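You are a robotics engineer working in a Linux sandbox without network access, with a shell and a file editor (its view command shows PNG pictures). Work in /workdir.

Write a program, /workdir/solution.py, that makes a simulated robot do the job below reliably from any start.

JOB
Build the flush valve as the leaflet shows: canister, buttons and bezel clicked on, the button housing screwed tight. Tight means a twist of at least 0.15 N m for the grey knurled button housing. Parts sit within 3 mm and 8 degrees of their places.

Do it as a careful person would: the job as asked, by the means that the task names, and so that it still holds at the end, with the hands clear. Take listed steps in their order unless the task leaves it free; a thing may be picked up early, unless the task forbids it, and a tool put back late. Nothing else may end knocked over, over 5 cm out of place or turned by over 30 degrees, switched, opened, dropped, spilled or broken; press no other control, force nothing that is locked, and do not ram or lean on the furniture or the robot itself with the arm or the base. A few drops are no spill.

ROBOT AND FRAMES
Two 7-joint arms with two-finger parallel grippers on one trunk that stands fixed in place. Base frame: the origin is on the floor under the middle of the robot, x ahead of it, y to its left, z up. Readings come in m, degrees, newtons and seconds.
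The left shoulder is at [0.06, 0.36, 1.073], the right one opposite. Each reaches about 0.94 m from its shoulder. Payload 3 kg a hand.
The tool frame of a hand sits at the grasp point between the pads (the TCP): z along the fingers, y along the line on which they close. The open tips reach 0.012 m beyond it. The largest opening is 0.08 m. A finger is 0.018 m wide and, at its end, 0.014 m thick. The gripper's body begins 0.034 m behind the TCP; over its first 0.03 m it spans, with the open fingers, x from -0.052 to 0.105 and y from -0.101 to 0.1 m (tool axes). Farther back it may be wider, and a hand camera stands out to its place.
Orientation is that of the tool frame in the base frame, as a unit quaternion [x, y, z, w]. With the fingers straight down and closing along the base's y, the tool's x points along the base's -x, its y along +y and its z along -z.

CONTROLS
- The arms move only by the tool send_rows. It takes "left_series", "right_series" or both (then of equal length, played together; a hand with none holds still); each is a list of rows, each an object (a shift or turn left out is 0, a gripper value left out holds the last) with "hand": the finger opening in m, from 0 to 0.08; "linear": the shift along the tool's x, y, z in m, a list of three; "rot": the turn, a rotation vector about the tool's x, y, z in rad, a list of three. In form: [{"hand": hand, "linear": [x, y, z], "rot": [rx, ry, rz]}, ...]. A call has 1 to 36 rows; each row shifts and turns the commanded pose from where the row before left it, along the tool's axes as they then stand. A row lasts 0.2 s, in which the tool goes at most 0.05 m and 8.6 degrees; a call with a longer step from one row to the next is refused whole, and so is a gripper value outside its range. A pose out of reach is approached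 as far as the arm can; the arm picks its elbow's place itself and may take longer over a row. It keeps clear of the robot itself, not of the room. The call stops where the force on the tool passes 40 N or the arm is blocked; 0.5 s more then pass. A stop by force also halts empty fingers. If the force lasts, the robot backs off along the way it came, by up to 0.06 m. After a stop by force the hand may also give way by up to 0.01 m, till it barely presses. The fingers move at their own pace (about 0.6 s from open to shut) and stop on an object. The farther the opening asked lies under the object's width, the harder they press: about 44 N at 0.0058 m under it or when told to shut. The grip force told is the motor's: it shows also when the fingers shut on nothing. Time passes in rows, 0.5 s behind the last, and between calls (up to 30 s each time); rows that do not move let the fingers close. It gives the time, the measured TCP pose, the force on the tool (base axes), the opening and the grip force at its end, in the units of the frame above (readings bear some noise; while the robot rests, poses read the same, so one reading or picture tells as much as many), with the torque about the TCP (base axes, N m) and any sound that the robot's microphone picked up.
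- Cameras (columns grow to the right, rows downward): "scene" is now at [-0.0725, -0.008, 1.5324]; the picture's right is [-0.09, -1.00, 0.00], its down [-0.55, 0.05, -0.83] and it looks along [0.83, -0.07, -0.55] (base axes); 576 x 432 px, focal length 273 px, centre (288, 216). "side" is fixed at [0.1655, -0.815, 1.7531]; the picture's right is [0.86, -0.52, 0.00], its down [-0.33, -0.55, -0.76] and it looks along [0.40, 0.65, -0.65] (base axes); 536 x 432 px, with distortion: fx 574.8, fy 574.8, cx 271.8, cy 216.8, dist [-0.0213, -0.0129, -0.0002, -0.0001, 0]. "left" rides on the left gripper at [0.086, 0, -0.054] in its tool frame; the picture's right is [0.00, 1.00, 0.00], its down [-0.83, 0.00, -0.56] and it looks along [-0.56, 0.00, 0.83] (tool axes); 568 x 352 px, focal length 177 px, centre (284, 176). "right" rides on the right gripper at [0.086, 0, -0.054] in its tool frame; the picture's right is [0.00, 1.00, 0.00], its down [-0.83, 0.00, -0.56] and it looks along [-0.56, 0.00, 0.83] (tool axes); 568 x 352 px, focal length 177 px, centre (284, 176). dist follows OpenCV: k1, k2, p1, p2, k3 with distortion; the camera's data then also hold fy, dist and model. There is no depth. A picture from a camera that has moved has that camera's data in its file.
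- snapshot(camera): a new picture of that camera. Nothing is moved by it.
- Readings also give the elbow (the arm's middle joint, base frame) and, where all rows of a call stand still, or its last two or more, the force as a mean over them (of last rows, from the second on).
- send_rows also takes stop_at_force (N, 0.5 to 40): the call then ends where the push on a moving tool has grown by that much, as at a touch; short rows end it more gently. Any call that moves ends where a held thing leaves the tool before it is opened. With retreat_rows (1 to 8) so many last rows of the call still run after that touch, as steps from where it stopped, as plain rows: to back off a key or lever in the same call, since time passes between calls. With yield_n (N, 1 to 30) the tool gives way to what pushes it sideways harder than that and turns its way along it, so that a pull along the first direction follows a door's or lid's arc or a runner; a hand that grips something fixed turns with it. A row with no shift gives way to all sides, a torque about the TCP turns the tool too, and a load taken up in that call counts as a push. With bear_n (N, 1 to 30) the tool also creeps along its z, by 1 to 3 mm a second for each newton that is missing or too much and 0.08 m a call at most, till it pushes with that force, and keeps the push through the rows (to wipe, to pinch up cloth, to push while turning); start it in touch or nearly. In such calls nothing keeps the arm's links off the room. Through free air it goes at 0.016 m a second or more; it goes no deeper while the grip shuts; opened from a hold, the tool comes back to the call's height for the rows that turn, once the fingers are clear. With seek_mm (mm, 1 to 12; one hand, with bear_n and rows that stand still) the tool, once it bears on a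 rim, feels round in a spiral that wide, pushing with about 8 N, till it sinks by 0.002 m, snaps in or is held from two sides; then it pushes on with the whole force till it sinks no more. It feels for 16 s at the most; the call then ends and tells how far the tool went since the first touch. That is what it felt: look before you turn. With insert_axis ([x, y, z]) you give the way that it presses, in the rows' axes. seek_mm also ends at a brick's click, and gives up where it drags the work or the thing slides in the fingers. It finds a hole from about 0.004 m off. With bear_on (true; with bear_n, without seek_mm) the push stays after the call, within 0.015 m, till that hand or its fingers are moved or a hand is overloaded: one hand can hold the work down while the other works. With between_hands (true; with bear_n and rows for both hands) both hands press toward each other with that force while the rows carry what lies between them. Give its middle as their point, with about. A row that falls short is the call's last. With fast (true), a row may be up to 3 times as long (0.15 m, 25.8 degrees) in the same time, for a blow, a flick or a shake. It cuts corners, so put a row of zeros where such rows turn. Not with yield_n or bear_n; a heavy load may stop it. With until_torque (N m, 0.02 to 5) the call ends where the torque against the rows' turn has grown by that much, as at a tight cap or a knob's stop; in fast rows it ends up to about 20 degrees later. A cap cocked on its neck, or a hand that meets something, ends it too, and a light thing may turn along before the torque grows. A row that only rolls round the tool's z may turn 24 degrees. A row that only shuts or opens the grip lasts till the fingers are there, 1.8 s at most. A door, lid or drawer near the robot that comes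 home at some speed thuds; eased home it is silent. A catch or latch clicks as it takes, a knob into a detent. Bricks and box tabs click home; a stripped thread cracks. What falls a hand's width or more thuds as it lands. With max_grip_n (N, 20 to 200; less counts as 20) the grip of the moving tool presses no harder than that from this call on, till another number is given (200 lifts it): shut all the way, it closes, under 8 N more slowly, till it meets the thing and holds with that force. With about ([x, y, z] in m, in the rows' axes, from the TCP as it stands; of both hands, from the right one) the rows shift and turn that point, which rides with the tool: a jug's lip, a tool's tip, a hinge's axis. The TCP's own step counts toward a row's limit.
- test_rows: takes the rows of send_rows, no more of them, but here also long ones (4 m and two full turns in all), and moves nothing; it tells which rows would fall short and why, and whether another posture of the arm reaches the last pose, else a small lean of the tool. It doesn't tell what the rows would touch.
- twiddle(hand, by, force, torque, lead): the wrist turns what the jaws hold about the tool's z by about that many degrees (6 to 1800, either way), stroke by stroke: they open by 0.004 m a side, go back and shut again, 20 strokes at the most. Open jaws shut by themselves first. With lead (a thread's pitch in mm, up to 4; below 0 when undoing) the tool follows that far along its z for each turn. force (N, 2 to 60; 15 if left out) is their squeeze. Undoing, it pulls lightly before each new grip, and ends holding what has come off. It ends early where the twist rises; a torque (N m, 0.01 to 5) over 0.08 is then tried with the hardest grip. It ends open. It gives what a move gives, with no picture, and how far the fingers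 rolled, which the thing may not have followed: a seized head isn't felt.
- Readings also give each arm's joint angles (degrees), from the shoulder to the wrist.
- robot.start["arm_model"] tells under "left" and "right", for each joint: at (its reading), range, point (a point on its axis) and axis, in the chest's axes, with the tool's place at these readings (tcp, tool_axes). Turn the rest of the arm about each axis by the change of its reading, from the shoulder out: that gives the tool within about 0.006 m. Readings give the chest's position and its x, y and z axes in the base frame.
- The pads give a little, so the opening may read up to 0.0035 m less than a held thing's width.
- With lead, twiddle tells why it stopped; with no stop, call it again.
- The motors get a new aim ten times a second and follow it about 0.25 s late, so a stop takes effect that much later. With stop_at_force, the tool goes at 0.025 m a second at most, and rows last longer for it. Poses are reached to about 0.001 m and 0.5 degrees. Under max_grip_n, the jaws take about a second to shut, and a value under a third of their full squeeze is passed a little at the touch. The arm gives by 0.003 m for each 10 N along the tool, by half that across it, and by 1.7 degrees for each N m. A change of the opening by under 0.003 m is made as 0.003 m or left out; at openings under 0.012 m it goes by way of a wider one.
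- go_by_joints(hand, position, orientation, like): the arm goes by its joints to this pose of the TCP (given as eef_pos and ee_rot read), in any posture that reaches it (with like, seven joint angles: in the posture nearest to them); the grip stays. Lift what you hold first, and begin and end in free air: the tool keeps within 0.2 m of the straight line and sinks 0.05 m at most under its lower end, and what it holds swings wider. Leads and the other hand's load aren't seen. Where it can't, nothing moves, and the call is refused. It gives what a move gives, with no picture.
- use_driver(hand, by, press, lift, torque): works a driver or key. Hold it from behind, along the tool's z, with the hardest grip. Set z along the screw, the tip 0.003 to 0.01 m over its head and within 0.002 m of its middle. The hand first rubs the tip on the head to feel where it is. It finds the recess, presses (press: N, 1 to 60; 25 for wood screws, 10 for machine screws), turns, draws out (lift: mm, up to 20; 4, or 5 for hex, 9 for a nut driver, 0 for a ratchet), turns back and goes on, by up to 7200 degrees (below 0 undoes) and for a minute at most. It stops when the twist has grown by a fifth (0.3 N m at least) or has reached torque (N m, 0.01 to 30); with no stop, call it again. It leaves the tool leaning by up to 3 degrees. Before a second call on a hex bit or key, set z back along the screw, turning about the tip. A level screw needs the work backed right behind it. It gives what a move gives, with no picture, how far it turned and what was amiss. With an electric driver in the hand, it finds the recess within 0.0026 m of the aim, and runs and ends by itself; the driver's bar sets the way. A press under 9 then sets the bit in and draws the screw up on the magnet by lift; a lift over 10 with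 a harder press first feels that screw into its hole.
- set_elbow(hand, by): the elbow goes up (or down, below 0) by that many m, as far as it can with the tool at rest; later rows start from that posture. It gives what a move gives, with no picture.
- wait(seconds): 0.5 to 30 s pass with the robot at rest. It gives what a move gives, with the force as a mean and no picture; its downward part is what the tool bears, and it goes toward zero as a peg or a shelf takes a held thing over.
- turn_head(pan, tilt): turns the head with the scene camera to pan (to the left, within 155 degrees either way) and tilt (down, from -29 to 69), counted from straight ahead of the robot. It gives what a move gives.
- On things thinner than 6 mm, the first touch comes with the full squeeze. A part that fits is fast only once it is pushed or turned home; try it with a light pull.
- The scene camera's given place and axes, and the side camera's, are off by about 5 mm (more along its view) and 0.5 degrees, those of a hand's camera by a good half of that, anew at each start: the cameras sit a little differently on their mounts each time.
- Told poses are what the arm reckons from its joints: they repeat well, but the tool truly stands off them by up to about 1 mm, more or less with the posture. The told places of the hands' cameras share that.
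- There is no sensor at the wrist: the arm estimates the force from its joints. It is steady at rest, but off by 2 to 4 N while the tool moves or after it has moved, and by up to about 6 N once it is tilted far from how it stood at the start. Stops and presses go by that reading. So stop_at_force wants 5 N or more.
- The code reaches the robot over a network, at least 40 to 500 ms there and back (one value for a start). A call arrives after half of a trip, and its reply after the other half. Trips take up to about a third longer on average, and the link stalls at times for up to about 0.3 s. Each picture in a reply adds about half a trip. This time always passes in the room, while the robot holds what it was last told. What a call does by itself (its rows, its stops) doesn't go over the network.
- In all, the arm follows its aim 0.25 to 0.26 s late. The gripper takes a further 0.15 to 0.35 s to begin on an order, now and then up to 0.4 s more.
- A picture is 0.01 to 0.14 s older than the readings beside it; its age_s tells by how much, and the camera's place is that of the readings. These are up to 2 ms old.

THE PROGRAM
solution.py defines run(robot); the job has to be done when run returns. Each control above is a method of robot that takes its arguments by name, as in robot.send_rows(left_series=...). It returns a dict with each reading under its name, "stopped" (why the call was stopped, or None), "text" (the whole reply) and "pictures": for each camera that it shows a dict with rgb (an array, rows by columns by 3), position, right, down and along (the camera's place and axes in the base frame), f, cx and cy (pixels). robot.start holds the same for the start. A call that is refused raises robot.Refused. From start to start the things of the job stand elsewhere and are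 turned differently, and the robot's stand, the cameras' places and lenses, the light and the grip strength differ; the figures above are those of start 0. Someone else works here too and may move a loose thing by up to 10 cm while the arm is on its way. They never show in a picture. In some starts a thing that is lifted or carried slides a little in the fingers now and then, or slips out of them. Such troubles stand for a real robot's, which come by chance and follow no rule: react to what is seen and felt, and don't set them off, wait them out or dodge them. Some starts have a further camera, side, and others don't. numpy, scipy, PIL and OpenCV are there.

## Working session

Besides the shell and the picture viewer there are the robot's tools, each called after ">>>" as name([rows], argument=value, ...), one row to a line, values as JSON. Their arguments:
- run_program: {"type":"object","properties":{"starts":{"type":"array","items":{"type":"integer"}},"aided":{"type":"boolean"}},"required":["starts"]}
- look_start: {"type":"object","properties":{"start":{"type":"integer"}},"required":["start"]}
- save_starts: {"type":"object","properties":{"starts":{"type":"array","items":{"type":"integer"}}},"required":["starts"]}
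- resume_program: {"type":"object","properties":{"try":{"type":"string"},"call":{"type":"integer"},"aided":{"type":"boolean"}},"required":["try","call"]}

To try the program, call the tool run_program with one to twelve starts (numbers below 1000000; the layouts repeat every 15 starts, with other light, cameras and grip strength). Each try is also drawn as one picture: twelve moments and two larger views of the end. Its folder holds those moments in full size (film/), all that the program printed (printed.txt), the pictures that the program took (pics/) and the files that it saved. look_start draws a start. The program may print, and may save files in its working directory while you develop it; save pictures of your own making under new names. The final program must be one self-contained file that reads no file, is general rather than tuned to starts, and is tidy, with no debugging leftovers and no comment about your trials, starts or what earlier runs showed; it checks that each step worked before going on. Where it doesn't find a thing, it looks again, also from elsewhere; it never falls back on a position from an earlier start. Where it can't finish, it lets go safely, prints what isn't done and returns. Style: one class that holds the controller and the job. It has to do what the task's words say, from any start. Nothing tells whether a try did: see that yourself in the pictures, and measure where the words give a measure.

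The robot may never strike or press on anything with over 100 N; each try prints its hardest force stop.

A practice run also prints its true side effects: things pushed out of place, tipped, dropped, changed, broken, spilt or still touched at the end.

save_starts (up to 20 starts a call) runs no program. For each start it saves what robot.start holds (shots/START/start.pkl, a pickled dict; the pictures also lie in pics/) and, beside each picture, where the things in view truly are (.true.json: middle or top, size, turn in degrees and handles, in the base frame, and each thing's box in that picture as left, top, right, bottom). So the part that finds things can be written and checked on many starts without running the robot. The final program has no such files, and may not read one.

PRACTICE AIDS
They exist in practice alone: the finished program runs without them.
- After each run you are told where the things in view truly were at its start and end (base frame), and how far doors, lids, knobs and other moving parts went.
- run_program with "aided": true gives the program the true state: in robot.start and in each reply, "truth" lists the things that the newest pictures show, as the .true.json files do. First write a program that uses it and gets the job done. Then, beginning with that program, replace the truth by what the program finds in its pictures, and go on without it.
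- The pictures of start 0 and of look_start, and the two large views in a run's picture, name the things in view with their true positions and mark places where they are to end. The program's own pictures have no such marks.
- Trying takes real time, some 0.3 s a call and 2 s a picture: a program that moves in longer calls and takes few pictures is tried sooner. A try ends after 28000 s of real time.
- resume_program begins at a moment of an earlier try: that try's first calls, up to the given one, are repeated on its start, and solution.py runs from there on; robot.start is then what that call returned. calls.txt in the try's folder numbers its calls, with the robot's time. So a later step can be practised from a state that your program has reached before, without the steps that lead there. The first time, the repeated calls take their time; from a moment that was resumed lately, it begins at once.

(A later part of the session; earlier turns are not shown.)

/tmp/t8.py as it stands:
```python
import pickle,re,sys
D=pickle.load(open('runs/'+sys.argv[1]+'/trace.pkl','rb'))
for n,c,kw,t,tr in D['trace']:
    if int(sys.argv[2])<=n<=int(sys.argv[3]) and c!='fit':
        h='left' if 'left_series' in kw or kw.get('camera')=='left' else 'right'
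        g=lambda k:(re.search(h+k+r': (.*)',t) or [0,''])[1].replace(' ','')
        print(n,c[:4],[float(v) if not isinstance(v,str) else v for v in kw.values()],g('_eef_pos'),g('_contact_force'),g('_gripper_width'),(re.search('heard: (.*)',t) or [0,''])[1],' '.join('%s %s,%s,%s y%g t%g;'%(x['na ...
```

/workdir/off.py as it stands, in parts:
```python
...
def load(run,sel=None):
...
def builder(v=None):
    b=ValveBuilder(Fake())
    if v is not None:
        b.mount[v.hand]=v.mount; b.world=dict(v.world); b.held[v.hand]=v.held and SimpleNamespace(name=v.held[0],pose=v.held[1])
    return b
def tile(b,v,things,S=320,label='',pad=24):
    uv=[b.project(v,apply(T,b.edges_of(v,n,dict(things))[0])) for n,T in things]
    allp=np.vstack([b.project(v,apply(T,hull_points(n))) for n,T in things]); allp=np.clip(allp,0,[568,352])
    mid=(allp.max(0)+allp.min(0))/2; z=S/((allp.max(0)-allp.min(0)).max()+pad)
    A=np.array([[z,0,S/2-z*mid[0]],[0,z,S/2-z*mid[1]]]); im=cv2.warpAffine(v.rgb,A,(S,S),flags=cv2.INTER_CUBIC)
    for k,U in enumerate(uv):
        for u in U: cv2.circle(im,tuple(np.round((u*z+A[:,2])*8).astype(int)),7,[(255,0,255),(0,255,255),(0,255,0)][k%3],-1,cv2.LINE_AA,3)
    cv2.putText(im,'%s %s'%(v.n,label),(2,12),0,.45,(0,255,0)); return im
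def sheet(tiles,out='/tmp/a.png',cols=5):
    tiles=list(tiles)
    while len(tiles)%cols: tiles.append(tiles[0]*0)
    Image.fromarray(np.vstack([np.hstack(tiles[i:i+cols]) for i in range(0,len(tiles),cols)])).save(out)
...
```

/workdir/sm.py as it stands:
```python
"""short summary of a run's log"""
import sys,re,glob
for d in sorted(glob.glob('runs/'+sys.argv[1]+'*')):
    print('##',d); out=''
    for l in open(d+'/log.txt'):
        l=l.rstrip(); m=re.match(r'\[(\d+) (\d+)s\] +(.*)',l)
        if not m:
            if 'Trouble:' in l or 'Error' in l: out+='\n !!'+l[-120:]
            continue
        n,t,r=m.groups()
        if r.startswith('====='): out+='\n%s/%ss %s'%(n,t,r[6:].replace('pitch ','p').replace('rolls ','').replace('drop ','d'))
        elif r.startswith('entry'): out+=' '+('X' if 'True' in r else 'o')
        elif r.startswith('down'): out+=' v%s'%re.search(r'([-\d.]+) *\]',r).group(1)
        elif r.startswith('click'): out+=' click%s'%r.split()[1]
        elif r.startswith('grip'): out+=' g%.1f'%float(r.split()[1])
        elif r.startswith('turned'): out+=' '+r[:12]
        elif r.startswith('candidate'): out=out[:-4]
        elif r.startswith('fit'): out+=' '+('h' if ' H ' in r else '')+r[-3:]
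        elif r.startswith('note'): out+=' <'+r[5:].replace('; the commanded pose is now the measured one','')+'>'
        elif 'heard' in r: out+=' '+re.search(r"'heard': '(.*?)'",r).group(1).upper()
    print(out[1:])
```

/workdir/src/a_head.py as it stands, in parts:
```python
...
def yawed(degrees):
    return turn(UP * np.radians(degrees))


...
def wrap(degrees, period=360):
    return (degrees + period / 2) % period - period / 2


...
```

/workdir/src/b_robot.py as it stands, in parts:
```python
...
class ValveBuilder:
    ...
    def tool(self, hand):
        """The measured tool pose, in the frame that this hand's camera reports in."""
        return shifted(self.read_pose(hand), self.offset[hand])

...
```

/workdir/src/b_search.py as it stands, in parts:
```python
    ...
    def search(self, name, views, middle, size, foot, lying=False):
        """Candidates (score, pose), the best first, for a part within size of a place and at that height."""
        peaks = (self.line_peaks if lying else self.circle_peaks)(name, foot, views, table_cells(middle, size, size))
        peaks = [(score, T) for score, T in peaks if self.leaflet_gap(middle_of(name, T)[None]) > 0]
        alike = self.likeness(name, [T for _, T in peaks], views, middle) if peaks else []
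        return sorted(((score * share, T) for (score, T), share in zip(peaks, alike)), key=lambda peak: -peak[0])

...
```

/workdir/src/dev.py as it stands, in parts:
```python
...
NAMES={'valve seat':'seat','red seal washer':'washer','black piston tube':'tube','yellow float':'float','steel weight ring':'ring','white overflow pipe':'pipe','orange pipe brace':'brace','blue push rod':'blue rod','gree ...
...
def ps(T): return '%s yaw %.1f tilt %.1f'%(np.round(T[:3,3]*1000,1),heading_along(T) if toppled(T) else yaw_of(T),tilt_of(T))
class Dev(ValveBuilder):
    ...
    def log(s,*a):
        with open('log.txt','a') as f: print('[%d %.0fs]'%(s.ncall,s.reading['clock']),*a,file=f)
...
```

```bash
cd /workdir && cat > /tmp/f3.py <<'E'
exec(open('/workdir/off.py').read())
import sys
for d in sorted(sum([glob.glob('runs/'+a+'*') for a in sys.argv[1:]],[])):
    try: D=pickle.load(open(d+'/trace.pkl','rb'))
    except Exception: continue
    L=open(d+'/log.txt').read(); out=d[5:]
    for tag in ('checkpoint brace','checkpoint housing','checkpoint large button','checkpoint bezel'):
        m=re.search(r'\[(\d+) \d+s\] == '+tag,L)
        if not m: continue
        tr={}
        for n,c,kw,t,x in D['trace']:
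            if c!='fit' and n<=int(m.group(1)): tr.update({NAMES[e['name']]:e for e in x or [] if e['name'] in NAMES})
        if 'seat' not in tr: continue
        R=yawed(tr['seat']['yaw']); o=np.array(tr['canister']['centre'])*[1,1,0]
        rel=lambda k:(R.T@(np.array(tr[k]['centre'])-o)*1000)
        out+='\n   %-10s pipe %s t%g  brace %s yaw %+.0f t%g  hou yaw %+.0f  can yaw %+.0f'%(tag[11:],rel('pipe').round(1),tr['pipe']['tilt'],rel('brace').round(1),wrap(tr['brace']['yaw']-tr['seat']['yaw'],180),tr['brace']['tilt'],wrap(tr['housing']['yaw']-tr['seat']['yaw']),wrap(tr['canister']['yaw']-tr['seat']['yaw']))
    print(out)
E
python /tmp/f3.py 022
```

```text
022_start141
   brace      pipe [ 58.2  -0.1 824. ] t0  brace [ 28.8  -0.7 866. ] yaw +0 t3  hou yaw +19  can yaw -10
   housing    pipe [ 58.2  -1.4 825. ] t3  brace [ 29.4  -2.7 866. ] yaw -7 t0  hou yaw +10  can yaw -16
   large button pipe [ 57.2  -1.8 825. ] t3  brace [ 29.4  -2.7 866. ] yaw -7 t0  hou yaw +10  can yaw -16
   bezel      pipe [ 57.6  -2.7 825. ] t2  brace [ 28.5  -3.1 866. ] yaw -7 t0  hou yaw +10  can yaw -16
022_start142
   brace      pipe [ 58.1   1.1 824. ] t0  brace [ 29.   1. 866.] yaw +0 t4  hou yaw +4  can yaw +4
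   housing    pipe [ 58.  -3. 825.] t4  brace [ 28.7  -3.  866. ] yaw -9 t0  hou yaw +8  can yaw -5
   large button pipe [ 58.1  -4.  825. ] t4  brace [ 28.8  -4.  866. ] yaw -9 t0  hou yaw +7  can yaw -5
   bezel      pipe [ 57.   -3.1 825. ] t4  brace [ 28.8  -4.  866. ] yaw -9 t0  hou yaw +7  can yaw -5
022_start143
   brace      pipe [ 59.  -0. 824.] t0  brace [ 30.  -0. 866.] yaw +1 t4  hou yaw +30  can yaw +9
   housing    pipe [ 58.4  -3.9 826. ] t5  brace [ 28.4  -5.  866. ] yaw -9 t0  hou yaw +8  can yaw -1
   large button pipe [ 57.4  -4.  825. ] t4  brace [ 28.4  -5.  866. ] yaw -9 t0  hou yaw +7  can yaw -1
   bezel      pipe [ 57.4  -4.  825. ] t4  brace [ 28.4  -5.  866. ] yaw -9 t0  hou yaw +8  can yaw +0
022_start144
   brace      pipe [ 58.    0.1 824. ] t0  brace [ 30.   -0.5 866. ] yaw +1 t1  hou yaw +47  can yaw -9
   housing    pipe [ 58.1  -2.9 825. ] t4  brace [ 29.5  -3.6 866. ] yaw -9 t0  hou yaw +9  can yaw -17
022_start145
   brace      pipe [ 56.9  -0.4 824. ] t0  brace [ 29.2  -0.  866. ] yaw +0 t5  hou yaw -14  can yaw -34
   housing    pipe [ 58.   -4.7 826. ] t5  brace [ 28.9  -5.7 866. ] yaw -9 t0  hou yaw -10  can yaw -61
   large button pipe [ 58.1  -3.7 825. ] t4  brace [ 28.9  -5.2 866. ] yaw -8 t0  hou yaw -9  can yaw -60
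   bezel      pipe [ 58.1  -3.7 825. ] t4  brace [ 28.1  -4.7 866. ] yaw -8 t0  hou yaw -9  can yaw -60
022_start146
   brace      pipe [ 58.2   0.9 824. ] t0  brace [ 30.1   0.9 866. ] yaw +0 t1  hou yaw +4  can yaw -59
   housing    pipe [ 57.9  -3.  825. ] t3  brace [ 28.9  -4.  866. ] yaw -8 t0  hou yaw +10  can yaw -67
   large button pipe [ 58.  -2. 825.] t3  brace [ 28.9  -3.5 866. ] yaw -7 t0  hou yaw +11  can yaw -66
   bezel      pipe [ 58.  -3. 825.] t3  brace [ 28.9  -4.5 866. ] yaw -7 t0  hou yaw +11  can yaw -66
022_start147
   brace      pipe [ 58.    0.7 824. ] t180  brace [ 29.1   1.  866. ] yaw +0 t6  hou yaw +18  can yaw +6
   housing    pipe [ 57.3  -4.1 826. ] t175  brace [ 27.9  -4.4 866. ] yaw -10 t0  hou yaw +7  can yaw -4
   large button pipe [ 58.2  -3.5 825. ] t176  brace [ 28.7  -3.8 866. ] yaw -10 t0  hou yaw +7  can yaw -4
022_start148
   brace      pipe [ 58.2   0.8 824. ] t0  brace [ 30.   1. 866.] yaw +0 t4  hou yaw -32  can yaw -68
   housing    pipe [ 57.7  -3.6 825. ] t4  brace [ 29.   -4.7 866. ] yaw -9 t0  hou yaw +6  can yaw -79
   large button pipe [ 57.7  -3.6 825. ] t4  brace [ 29.   -4.7 866. ] yaw -9 t0  hou yaw +6  can yaw -79
   bezel      pipe [ 57.2  -4.5 825. ] t4  brace [ 28.6  -5.6 866. ] yaw -9 t0  hou yaw +6  can yaw -79
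```

```bash
cd /workdir && python sm.py 022_start141 | grep -i "green" | cut -c1-900; grep -n "green rod" runs/022_start141/log.txt | grep -v "fit \['green rod'\]  4" | cut -c1-170 | head -40
```

```text
359/700s green rod right p5 5 0 0 d2 .87 g8.8 <the green rod slipped out of the fingers> .84 .51 .42 .00 .78 .41 .41 .58 .63 .51 .47 .47 .47 .38 .30 .55 .67 .52 .55 .57 .56 .28 .75 .38 .65 .74 .72 .36 .40 .32 .59 .53 .63 .39 .45 .43 .46 .62 .57 .55 .59 .31 .24 .55 .51 .34 .58 .24 .41 .52 .51 .65 .44 .39 .52 .52 .53 .55 .53 .80 .82 .82 .81 .75 .87 .83 .41 .67 .70 .65 .48 .47 .52 .62 .55 .40 .81 .71 .61 .38 .34 .51 .40 .13 .41 .77 .82 .36 .73 .61 .54 .42 .71 .37 .57 .37 .78 .42 .55 .63 .40 .80 .79 .53 .32 .52 .52 .54 .33 .60 .32 .52 .51 .59 .60 .76 .81 .38 .27 .49 .69 .30 .46 .50 .48 .49 .46 .81 .82 .38 .68 .27 .79 .35 .69 .47 .79 .45 .48 .48 .33 .62 .17 .41 .53 .55 .67 .48 .57 .50 .74 .61 .48 .53 .69 .78 .62 .43 .67 .75 .44 .83 .47 .41 .44 .57 .57 .54 .80 .76 .58 .62 .56 .33 .56 .59 .36 .74 .36 .58 .27 .57 .33 .76 .49 .63 .40 .46 .48 .55 .81 .80 .58 .83 .62 .78 .54 .78 .86 .34 .67 .76 .56
380/737s green rod right p14 5 -0 4 d2 .80 g9.0 .49 .82 h.67 X X X X X X X X X X X .55 .83 h.70 X X X X X X X X X X X .56 .87 h.74 X X X X X o v16.73 X X X X X <the green rod does not go on> <moved green rod [-3. -3.  1.] yaw 0>
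529/1009s green rod right p5 5 10 2 d2 .31 .92 g8.6 .56 .87 h.85 o v1.92 .41 .84
444:[359 700s] ===== green rod right pitch 5 5 rolls 0 0 drop 2 
445:[366 714s]     fit ['green rod']  3 d [-0.05  0.   -0.79] r [ 0.27 -0.6  -0.01] share 0.87
449:[371 721s] note the green rod slipped out of the fingers
688:[380 737s] truth green rod [ 814. -337.  748.] yaw -100.0 tilt 0.0;
689:[380 737s] note found green rod [ 818.5 -336.6  748.1] yaw 3.5 tilt 8.9
690:[380 737s] ===== green rod right pitch 14 5 rolls -0 4 drop 2 
691:[386 754s]     fit ['green rod']  3 d [-0.72 -0.1  -0.02] r [-0.13  0.42 -0.4 ] share 0.80
697:[398 772s]     fit ['green rod'] H 3 d [-0.11 -0.62 -0.17] r [ 0.02  0.08 -0.  ] share 0.67
752:[446 857s]     fit ['green rod'] H 3 d [-0.1   0.23 -0.15] r [-0.01  0.07  0.  ] share 0.70
799:[486 926s]     fit ['green rod'] H 3 d [-0.05  0.04 -0.09] r [-0.    0.05  0.  ] share 0.74
848:[524 996s] note the green rod does not go on
850:[527 1006s] note moved green rod [-3. -3.  1.] yaw 0
851:[529 1009s] ===== green rod right pitch 5 5 rolls 10 2 drop 2 
852:[535 1018s]     fit ['green rod']  3 d [-0.16 -1.    0.22] r [-0.4  -0.12 -0.03] share 0.31
853:[535 1018s]     fit ['green rod']  3 d [ 2.54  0.97 -1.79] r [ 0.43 -0.78  0.02] share 0.92
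858:[546 1034s]     fit ['green rod'] H 3 d [ 0.   -0.04 -0.01] r [-0.01 -0.03  0.  ] share 0.85
863:[553 1046s]     fit ['green rod']  1 d [-0.14  0.05 -0.36] r [ 0.14 -0.04 -0.  ] share 0.41
864:[553 1046s] truth green rod [744.   8. 895.] yaw -66.0 tilt 0.0;
865:[559 1051s]     fit ['green rod']  3 d [-0.08  0.48 -0.87] r [-0.29 -0.39  0.  ] share 0.84
866:[559 1051s] truth green rod [744.   8. 895.] yaw -66.0 tilt 0.0;
867:[559 1051s] == checkpoint green rod
873:[576 1076s]     fit ['seat', 'washer', 'tube', 'float', 'ring', 'canister', 'pipe', 'brace', 'housing', 'green rod']  3 d [-0.1   0.2   1.31] r [ 0.    0.   -0.39] sh
874:[576 1076s]     fit ['housing', 'green rod']  3 d [ 0.03 -0.09  0.19] r [ 0.    0.   -0.87] share 0.78
896:[607 1126s]     fit ['seat', 'washer', 'tube', 'float', 'ring', 'canister', 'pipe', 'brace', 'housing', 'green rod', 'blue rod']  3 d [-0.04  0.16  0.28] r [ 0.    0.
897:[607 1126s]     fit ['housing', 'green rod', 'blue rod']  3 d [0.07 0.05 0.01] r [0.   0.   0.89] share 0.76
910:[631 1165s]     fit ['seat', 'washer', 'tube', 'float', 'ring', 'canister', 'pipe', 'brace', 'housing', 'green rod', 'blue rod', 'small button']  3 d [0.02 0.06 0.31]
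911:[631 1165s]     fit ['housing', 'green rod', 'blue rod', 'small button']  3 d [-0.   -0.12  0.23] r [0.   0.   0.67] share 0.68
943:[674 1253s]     fit ['seat', 'washer', 'tube', 'float', 'ring', 'canister', 'pipe', 'brace', 'housing', 'green rod', 'blue rod', 'small button', 'large button']  3 d 
944:[674 1253s]     fit ['housing', 'green rod', 'blue rod', 'small button', 'large button']  3 d [0.03 0.1  0.22] r [-0.    0.    0.46] share 0.82
```

```bash
cd /workdir && cat > /tmp/f4.py <<'E'
exec(open('/workdir/off.py').read())
for run,call in (('022_start147',389),('022_start146',None)):
    L=open('runs/%s/log.txt'%run).read()
    for call in re.findall(r'\[(\d+) \d+s\] note no arm',L)[:1]:
        S=pickle.load(open('runs/%s/state_%s.pkl'%(run,call),'rb'))
        p=S['lost']['small button']; print(run,call,p, 'seat',ps(S['world']['seat']),'leaflet',ps(S['leaflet']))
        for n,T in S['world'].items():
            if np.linalg.norm((T[:3,3]-p)[:2])<.15: print('   ',n,'%.0f'%(1000*np.linalg.norm((T[:3,3]-p)[:2])),ps(T),'| true',ps(S['truth'][n]) if n in S['truth'] else '')
E
python /tmp/f4.py; grep -n "note\|=====" runs/022_start146/log.txt | cut -c1-150 | tail -22
```

```text
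022_start147 389 [ 0.99 -0.23  0.75] seat [712.2  19.6 740.1] yaw -124.8 tilt 0.0 leaflet [ 940. -114.  740.] yaw 4.5 tilt 0.0
022_start146 400 [ 0.94 -0.05  0.75] seat [723.1  -2.8 740.7] yaw -87.4 tilt 0.0 leaflet [934. -92. 740.] yaw -12.0 tilt 0.0
84:[158 293s] ===== canister left pitch 0 0 rolls 0 -3 drop 0 
100:[185 339s] ===== pipe right pitch 0 0 rolls 0 -63 drop 0 
115:[211 379s] ===== brace left pitch 0 0 rolls 78 -55 drop 0 
132:[238 424s] ===== housing left pitch 0 0 rolls -60 -9 drop 0 
184:[326 572s] ===== green rod right pitch 0 0 rolls 0 1 drop 1 
229:[364 634s] ===== blue rod right pitch 0 0 rolls 0 -32 drop 1 
257:[400 691s] note no arm can take the small button where it is
378:[408 709s] note found small button [941.6 -22.  746. ] yaw -5.8 tilt 48.9
379:[408 709s] note no arm can take the small button where it is
615:[416 735s] note found small button [969.7  66.4 741.7] yaw 70.2 tilt 28.4
616:[416 735s] note no arm can take the small button where it is
852:[425 763s] note found small button [967.5  35.5 757.7] yaw 166.1 tilt 134.1
853:[425 763s] note no arm can take the small button where it is
1094:[433 792s] note found small button [931.9 -17.6 743.2] yaw -10.3 tilt 45.2
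1095:[433 792s] note no arm can take the small button where it is
1326:[442 824s] note found small button [ 759.9 -178.2  744.9] yaw 2.3 tilt 68.1
1327:[442 824s] ===== small button right pitch 5 29 rolls -146 37 drop 9 to table
1329:[446 842s] note the small button is not where it was
1343:[455 861s] note found small button [ 617.1 -100.   740. ] yaw -0.0 tilt 0.0
1344:[455 861s] ===== small button right pitch 0 0 rolls 10 -59 drop 0 
1360:[481 904s] ===== large button right pitch 0 0 rolls -190 -58 drop 0 
1374:[505 944s] ===== bezel right pitch 0 0 rolls 0 1 drop 0 
```

```bash
cd /workdir && awk '/===== bezel/{f=1} f' runs/022_start143/log.txt | grep -v "settle" | sed "s/'seat', 'washer', 'tube', 'float', 'ring', 'canister', 'pipe', 'brace', /V,/; s/'green rod', 'blue rod', 'small button', 'large button'/top/" | cut -c1-150 | awk '!(/\[V,/ && /share 0.[0-3]/)' | head -70; tail -3 runs/022_start143/calls.txt
```

```text
[597 1000s] ===== bezel right pitch 0 0 rolls 0 -7 drop 0 
[603 1010s]     fit ['bezel']  3 d [-0.06 -0.17 -0.33] r [ 0.  -0.  -0.4] share 0.94
[607 1016s] grip 52.8 36.2 [-0.1, 2.5, 0.6]
[614 1026s]     fit [V,'housing', top]  3 d [-0.07  0.17  0.3 ] r [-0.    0.    0.09] share 0.69
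[614 1026s]     fit ['housing', top]  3 d [ 0.18  0.22 -0.05] r [0.  0.  0.1] share 0.68
[614 1026s]     fit ['bezel'] H 3 d [ 0.31 -0.01  0.23] r [0.03 0.32 0.17] share 0.77
[616 1030s] entry False [ 0.31  0.2  30.98] 0.11 [-0.7, 1.6, 0.6] 52.8
[617 1032s]   >> stopped in row 9 (right hand): the force on the tool changed by as muc 
[617 1032s] down  [-0.19  0.3   9.68] 0.11 [-0.2, 2.0, 1.6] 52.8
[619 1036s]   >> stopped in row 8 (right hand): the force on the tool changed by as muc 
[619 1036s] entry True [0.26 0.68 9.58] 0.20 [-1.4, -0.1, -0.5] 52.8
[623 1043s]   >> stopped in row 8 (right hand): the force on the tool changed by as muc 
[623 1043s] entry True [0.11 0.61 9.18] 0.44 [0.1, 0.5, 1.7] 52.8
[627 1049s]   >> stopped in row 1 (right hand): the force on the tool changed by as muc 
[627 1049s] entry True [-0.62 -0.08  9.38] 0.32 [0.3, 2.1, 1.6] 52.8
[631 1055s]   >> stopped in row 6 (right hand): the force on the tool changed by as muc 
[631 1055s] entry True [ 0.14  0.12 14.78] 0.49 [0.3, 1.0, 0.6] 52.8
[634 1060s] entry False [0.41 1.1  9.08] 0.11 [-0.4, 1.8, 1.5] 52.8
[635 1062s]   >> stopped in row 4 (right hand): the force on the tool changed by as muc 
[635 1062s] down  [0.45 1.13 8.88] 0.19 [-0.4, 0.2, 1.5] 52.8
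[638 1067s]   >> stopped in row 8 (right hand): the force on the tool changed by as muc 
[638 1067s] entry True [-0.5   1.23  9.28] 0.18 [0.0, 0.4, 2.9] 52.8
[643 1076s]   >> stopped in row 6 (right hand): the force on the tool changed by as muc 
[643 1076s] entry True [-0.31  0.57 14.78] 0.16 [0.1, 1.4, -0.7] 52.8
[646 1080s]   >> stopped in row 7 (right hand): the force on the tool changed by as muc 
[646 1080s] entry True [ 0.38 -1.25 16.08] 0.62 [-1.5, 0.6, 1.1] 52.8
[649 1086s]   >> stopped in row 8 (right hand): the force on the tool changed by as muc 
[649 1086s] entry True [ 1.64 -0.79 15.98] 0.40 [-0.3, 0.0, 2.1] 52.8
[652 1091s]   >> stopped in row 8 (right hand): the force on the tool changed by as muc 
[652 1091s] entry True [ 1.54  0.87 15.98] 0.23 [0.0, 2.0, 1.6] 52.8
[659 1098s]     fit [V,'housing', top]  3 d [ 0.15  0.69 -0.21] r [0.   0.   0.17] share 0.70
[659 1098s]     fit ['housing', top]  3 d [ 0.16  0.22 -0.16] r [0.   0.   0.25] share 0.66
[659 1098s]     fit ['bezel'] H 3 d [-0.12  0.06 -0.19] r [-0.2   0.35 -0.32] share 0.84
[662 1104s] entry False [ 0.28  0.08 31.49] 0.34 [-1.3, 1.0, 2.3] 52.8
[663 1107s]   >> stopped in row 11 (right hand): the force on the tool changed by as mu 
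[663 1107s] down  [0.02 0.56 9.09] 0.32 [-0.4, 0.6, 2.4] 52.8
[666 1112s]   >> stopped in row 7 (right hand): the force on the tool changed by as muc 
[666 1112s] entry True [0.66 0.34 8.89] 0.33 [-2.3, 0.0, -1.6] 52.8
[670 1119s]   >> stopped in row 8 (right hand): the force on the tool changed by as muc 
[670 1119s] entry True [0.08 0.79 9.09] 0.42 [-0.8, 1.8, 3.1] 52.8
[675 1128s]   >> stopped in row 6 (right hand): the force on the tool changed by as muc 
[675 1128s] entry True [ 0.33 -0.27 15.99] 0.22 [-0.1, 2.4, 0.3] 52.8
[678 1133s] entry False [ 0.23 -0.01  9.09] 0.27 [-0.5, 1.0, 2.0] 52.8
[679 1134s]   >> stopped in row 4 (right hand): the force on the tool changed by as muc {'heard': 'snap'}
[679 1134s] down  [0.31 0.14 5.49] 0.18 [-0.4, 1.1, -6.1] 52.8
[680 1136s] note moved bezel [ 5. -5. -5.] yaw 0
[681 1138s] note moved bezel [ 6. -3.  0.] yaw 0
[681 1138s] == checkpoint bezel
680 1136.2 s send_rows
681 1137.8 s send_rows
682 1140.9 s send_rows
```

```bash
cd /workdir && python /tmp/t8.py 022_start143 614 618 housing button bezel | cut -c1-260;python /tmp/t8.py 022_start143 676 682 seat housing button bezel | cut -c1-290; cat > /tmp/f1.py <<'E'
exec(open('/workdir/off.py').read())
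V,tr=load('022_start143',lambda i,n:598<=n<=660); tiles=[]
F=[(n,kw) for n,c,kw,_,_ in tr if c=='fit' and 598<=n<=615]
for n,kw in (F[0],F[-2],F[-1]):
    for k in kw['views']:
        v=V[k]; b=builder(v); b.mount=kw['mount']; b.world=kw['world']; h=kw['held'][v.hand]; b.held[v.hand]=h and SimpleNamespace(name=h[0],pose=h[1])
        th=[(nm,v.tool@T if kw['kw'].get('in_hand') else T) for nm,T in kw['out'][0].items()]
        tiles.append(tile(b,v,th,400,label=list(kw['things'])[-1]+' %.2f'%kw['out'][1]))
sheet(tiles,'/tmp/a.png',3)
E
python /tmp/f1.py
```

```text
614 snap ['right']     grehou 721,2,871 y-87 t0; larbut 720,11,916 y-97 t0; smabut 722,-11,916 y-4 t0; chrbez 721,1,945 y-99 t0;
615 send [4.0] [0.7216,0.0016,0.96] [-0.1,-0.5,2.7] 0.0528  grehou 721,2,871 y-87 t0; larbut 720,11,916 y-97 t0; smabut 722,-11,916 y-4 t0; chrbez 721,2,936 y-99 t0;
616 send [8.0, 9.0] [0.722,0.0016,0.9497] [-0.7,1.6,0.6] 0.0528  grehou 721,2,871 y-87 t0; larbut 720,11,916 y-97 t0; smabut 722,-11,916 y-4 t0; chrbez 722,2,926 y-99 t0;
617 send [13.0, 9.0] [0.7215,0.0017,0.9284] [-0.2,2.0,1.6] 0.0528  grehou 721,2,871 y-87 t0; larbut 720,12,916 y-97 t1; smabut 722,-11,916 y-4 t0; chrbez 721,2,904 y-99 t0;
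618 send [3.0] [0.7223,0.0018,0.9302] [-2.7,0.6,-0.7] 0.0528  grehou 722,2,871 y-87 t0; larbut 721,11,916 y-98 t0; smabut 722,-11,916 y-4 t0; chrbez 722,2,906 y-99 t0;
676 send [3.0] [0.7221,0.0015,0.9369] [-1.1,1.7,-1.7] 0.0528  valsea 720,-12,740 y-95 t0; grehou 722,3,871 y-87 t0; larbut 722,12,916 y-98 t0; smabut 722,-10,916 y-5 t0; chrbez 722,2,913 y-99 t1;
677 send [7.0] [0.7225,0.0018,0.9371] [0.3,0.4,0.3] 0.0528  valsea 720,-12,740 y-95 t0; grehou 722,3,871 y-87 t0; larbut 722,12,916 y-98 t0; smabut 722,-10,916 y-5 t0; chrbez 722,2,913 y-99 t1;
678 send [8.0, 9.0] [0.7223,0.0023,0.9276] [-0.5,1.0,2.0] 0.0528  valsea 720,-12,740 y-95 t0; grehou 722,3,871 y-87 t0; larbut 722,12,916 y-98 t0; smabut 722,-10,916 y-5 t0; chrbez 722,3,904 y-98 t0;
679 send [6.0, 9.0] [0.7224,0.0024,0.924] [-0.4,1.1,-6.1] 0.0528 snap valsea 720,-12,744 y-95 t0; grehou 722,3,876 y-87 t0; larbut 723,12,921 y-98 t2; smabut 721,-10,920 y-5 t4; chrbez 722,3,900 y-98 t0;
680 send [3.0] [0.7228,0.0022,0.9248] [0.7,-0.3,0.3] 0.0661  valsea 730,-19,739 y-94 t2; grehou 728,-2,871 y-86 t2; larbut 727,8,918 y-97 t1; smabut 726,-15,917 y-4 t7; chrbez 727,-2,895 y-98 t2;
681 send [5.0] [0.7215,0.0022,0.9622] [-0.1,0.4,0.0] 0.0658  valsea 732,-20,740 y-94 t0; grehou 733,-5,871 y-86 t0; larbut 733,5,916 y-95 t3; smabut 732,-18,916 y-3 t5; chrbez 733,-5,895 y-98 t0;
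682 send [12.0] [0.5393,-0.4194,0.9917] [0.1,1.9,0.6] 0.0658  valsea 732,-20,740 y-94 t0; grehou 733,-5,871 y-86 t0; larbut 733,5,916 y-95 t3; smabut 732,-18,916 y-3 t5; chrbez 733,-5,895 y-98 t0;
```

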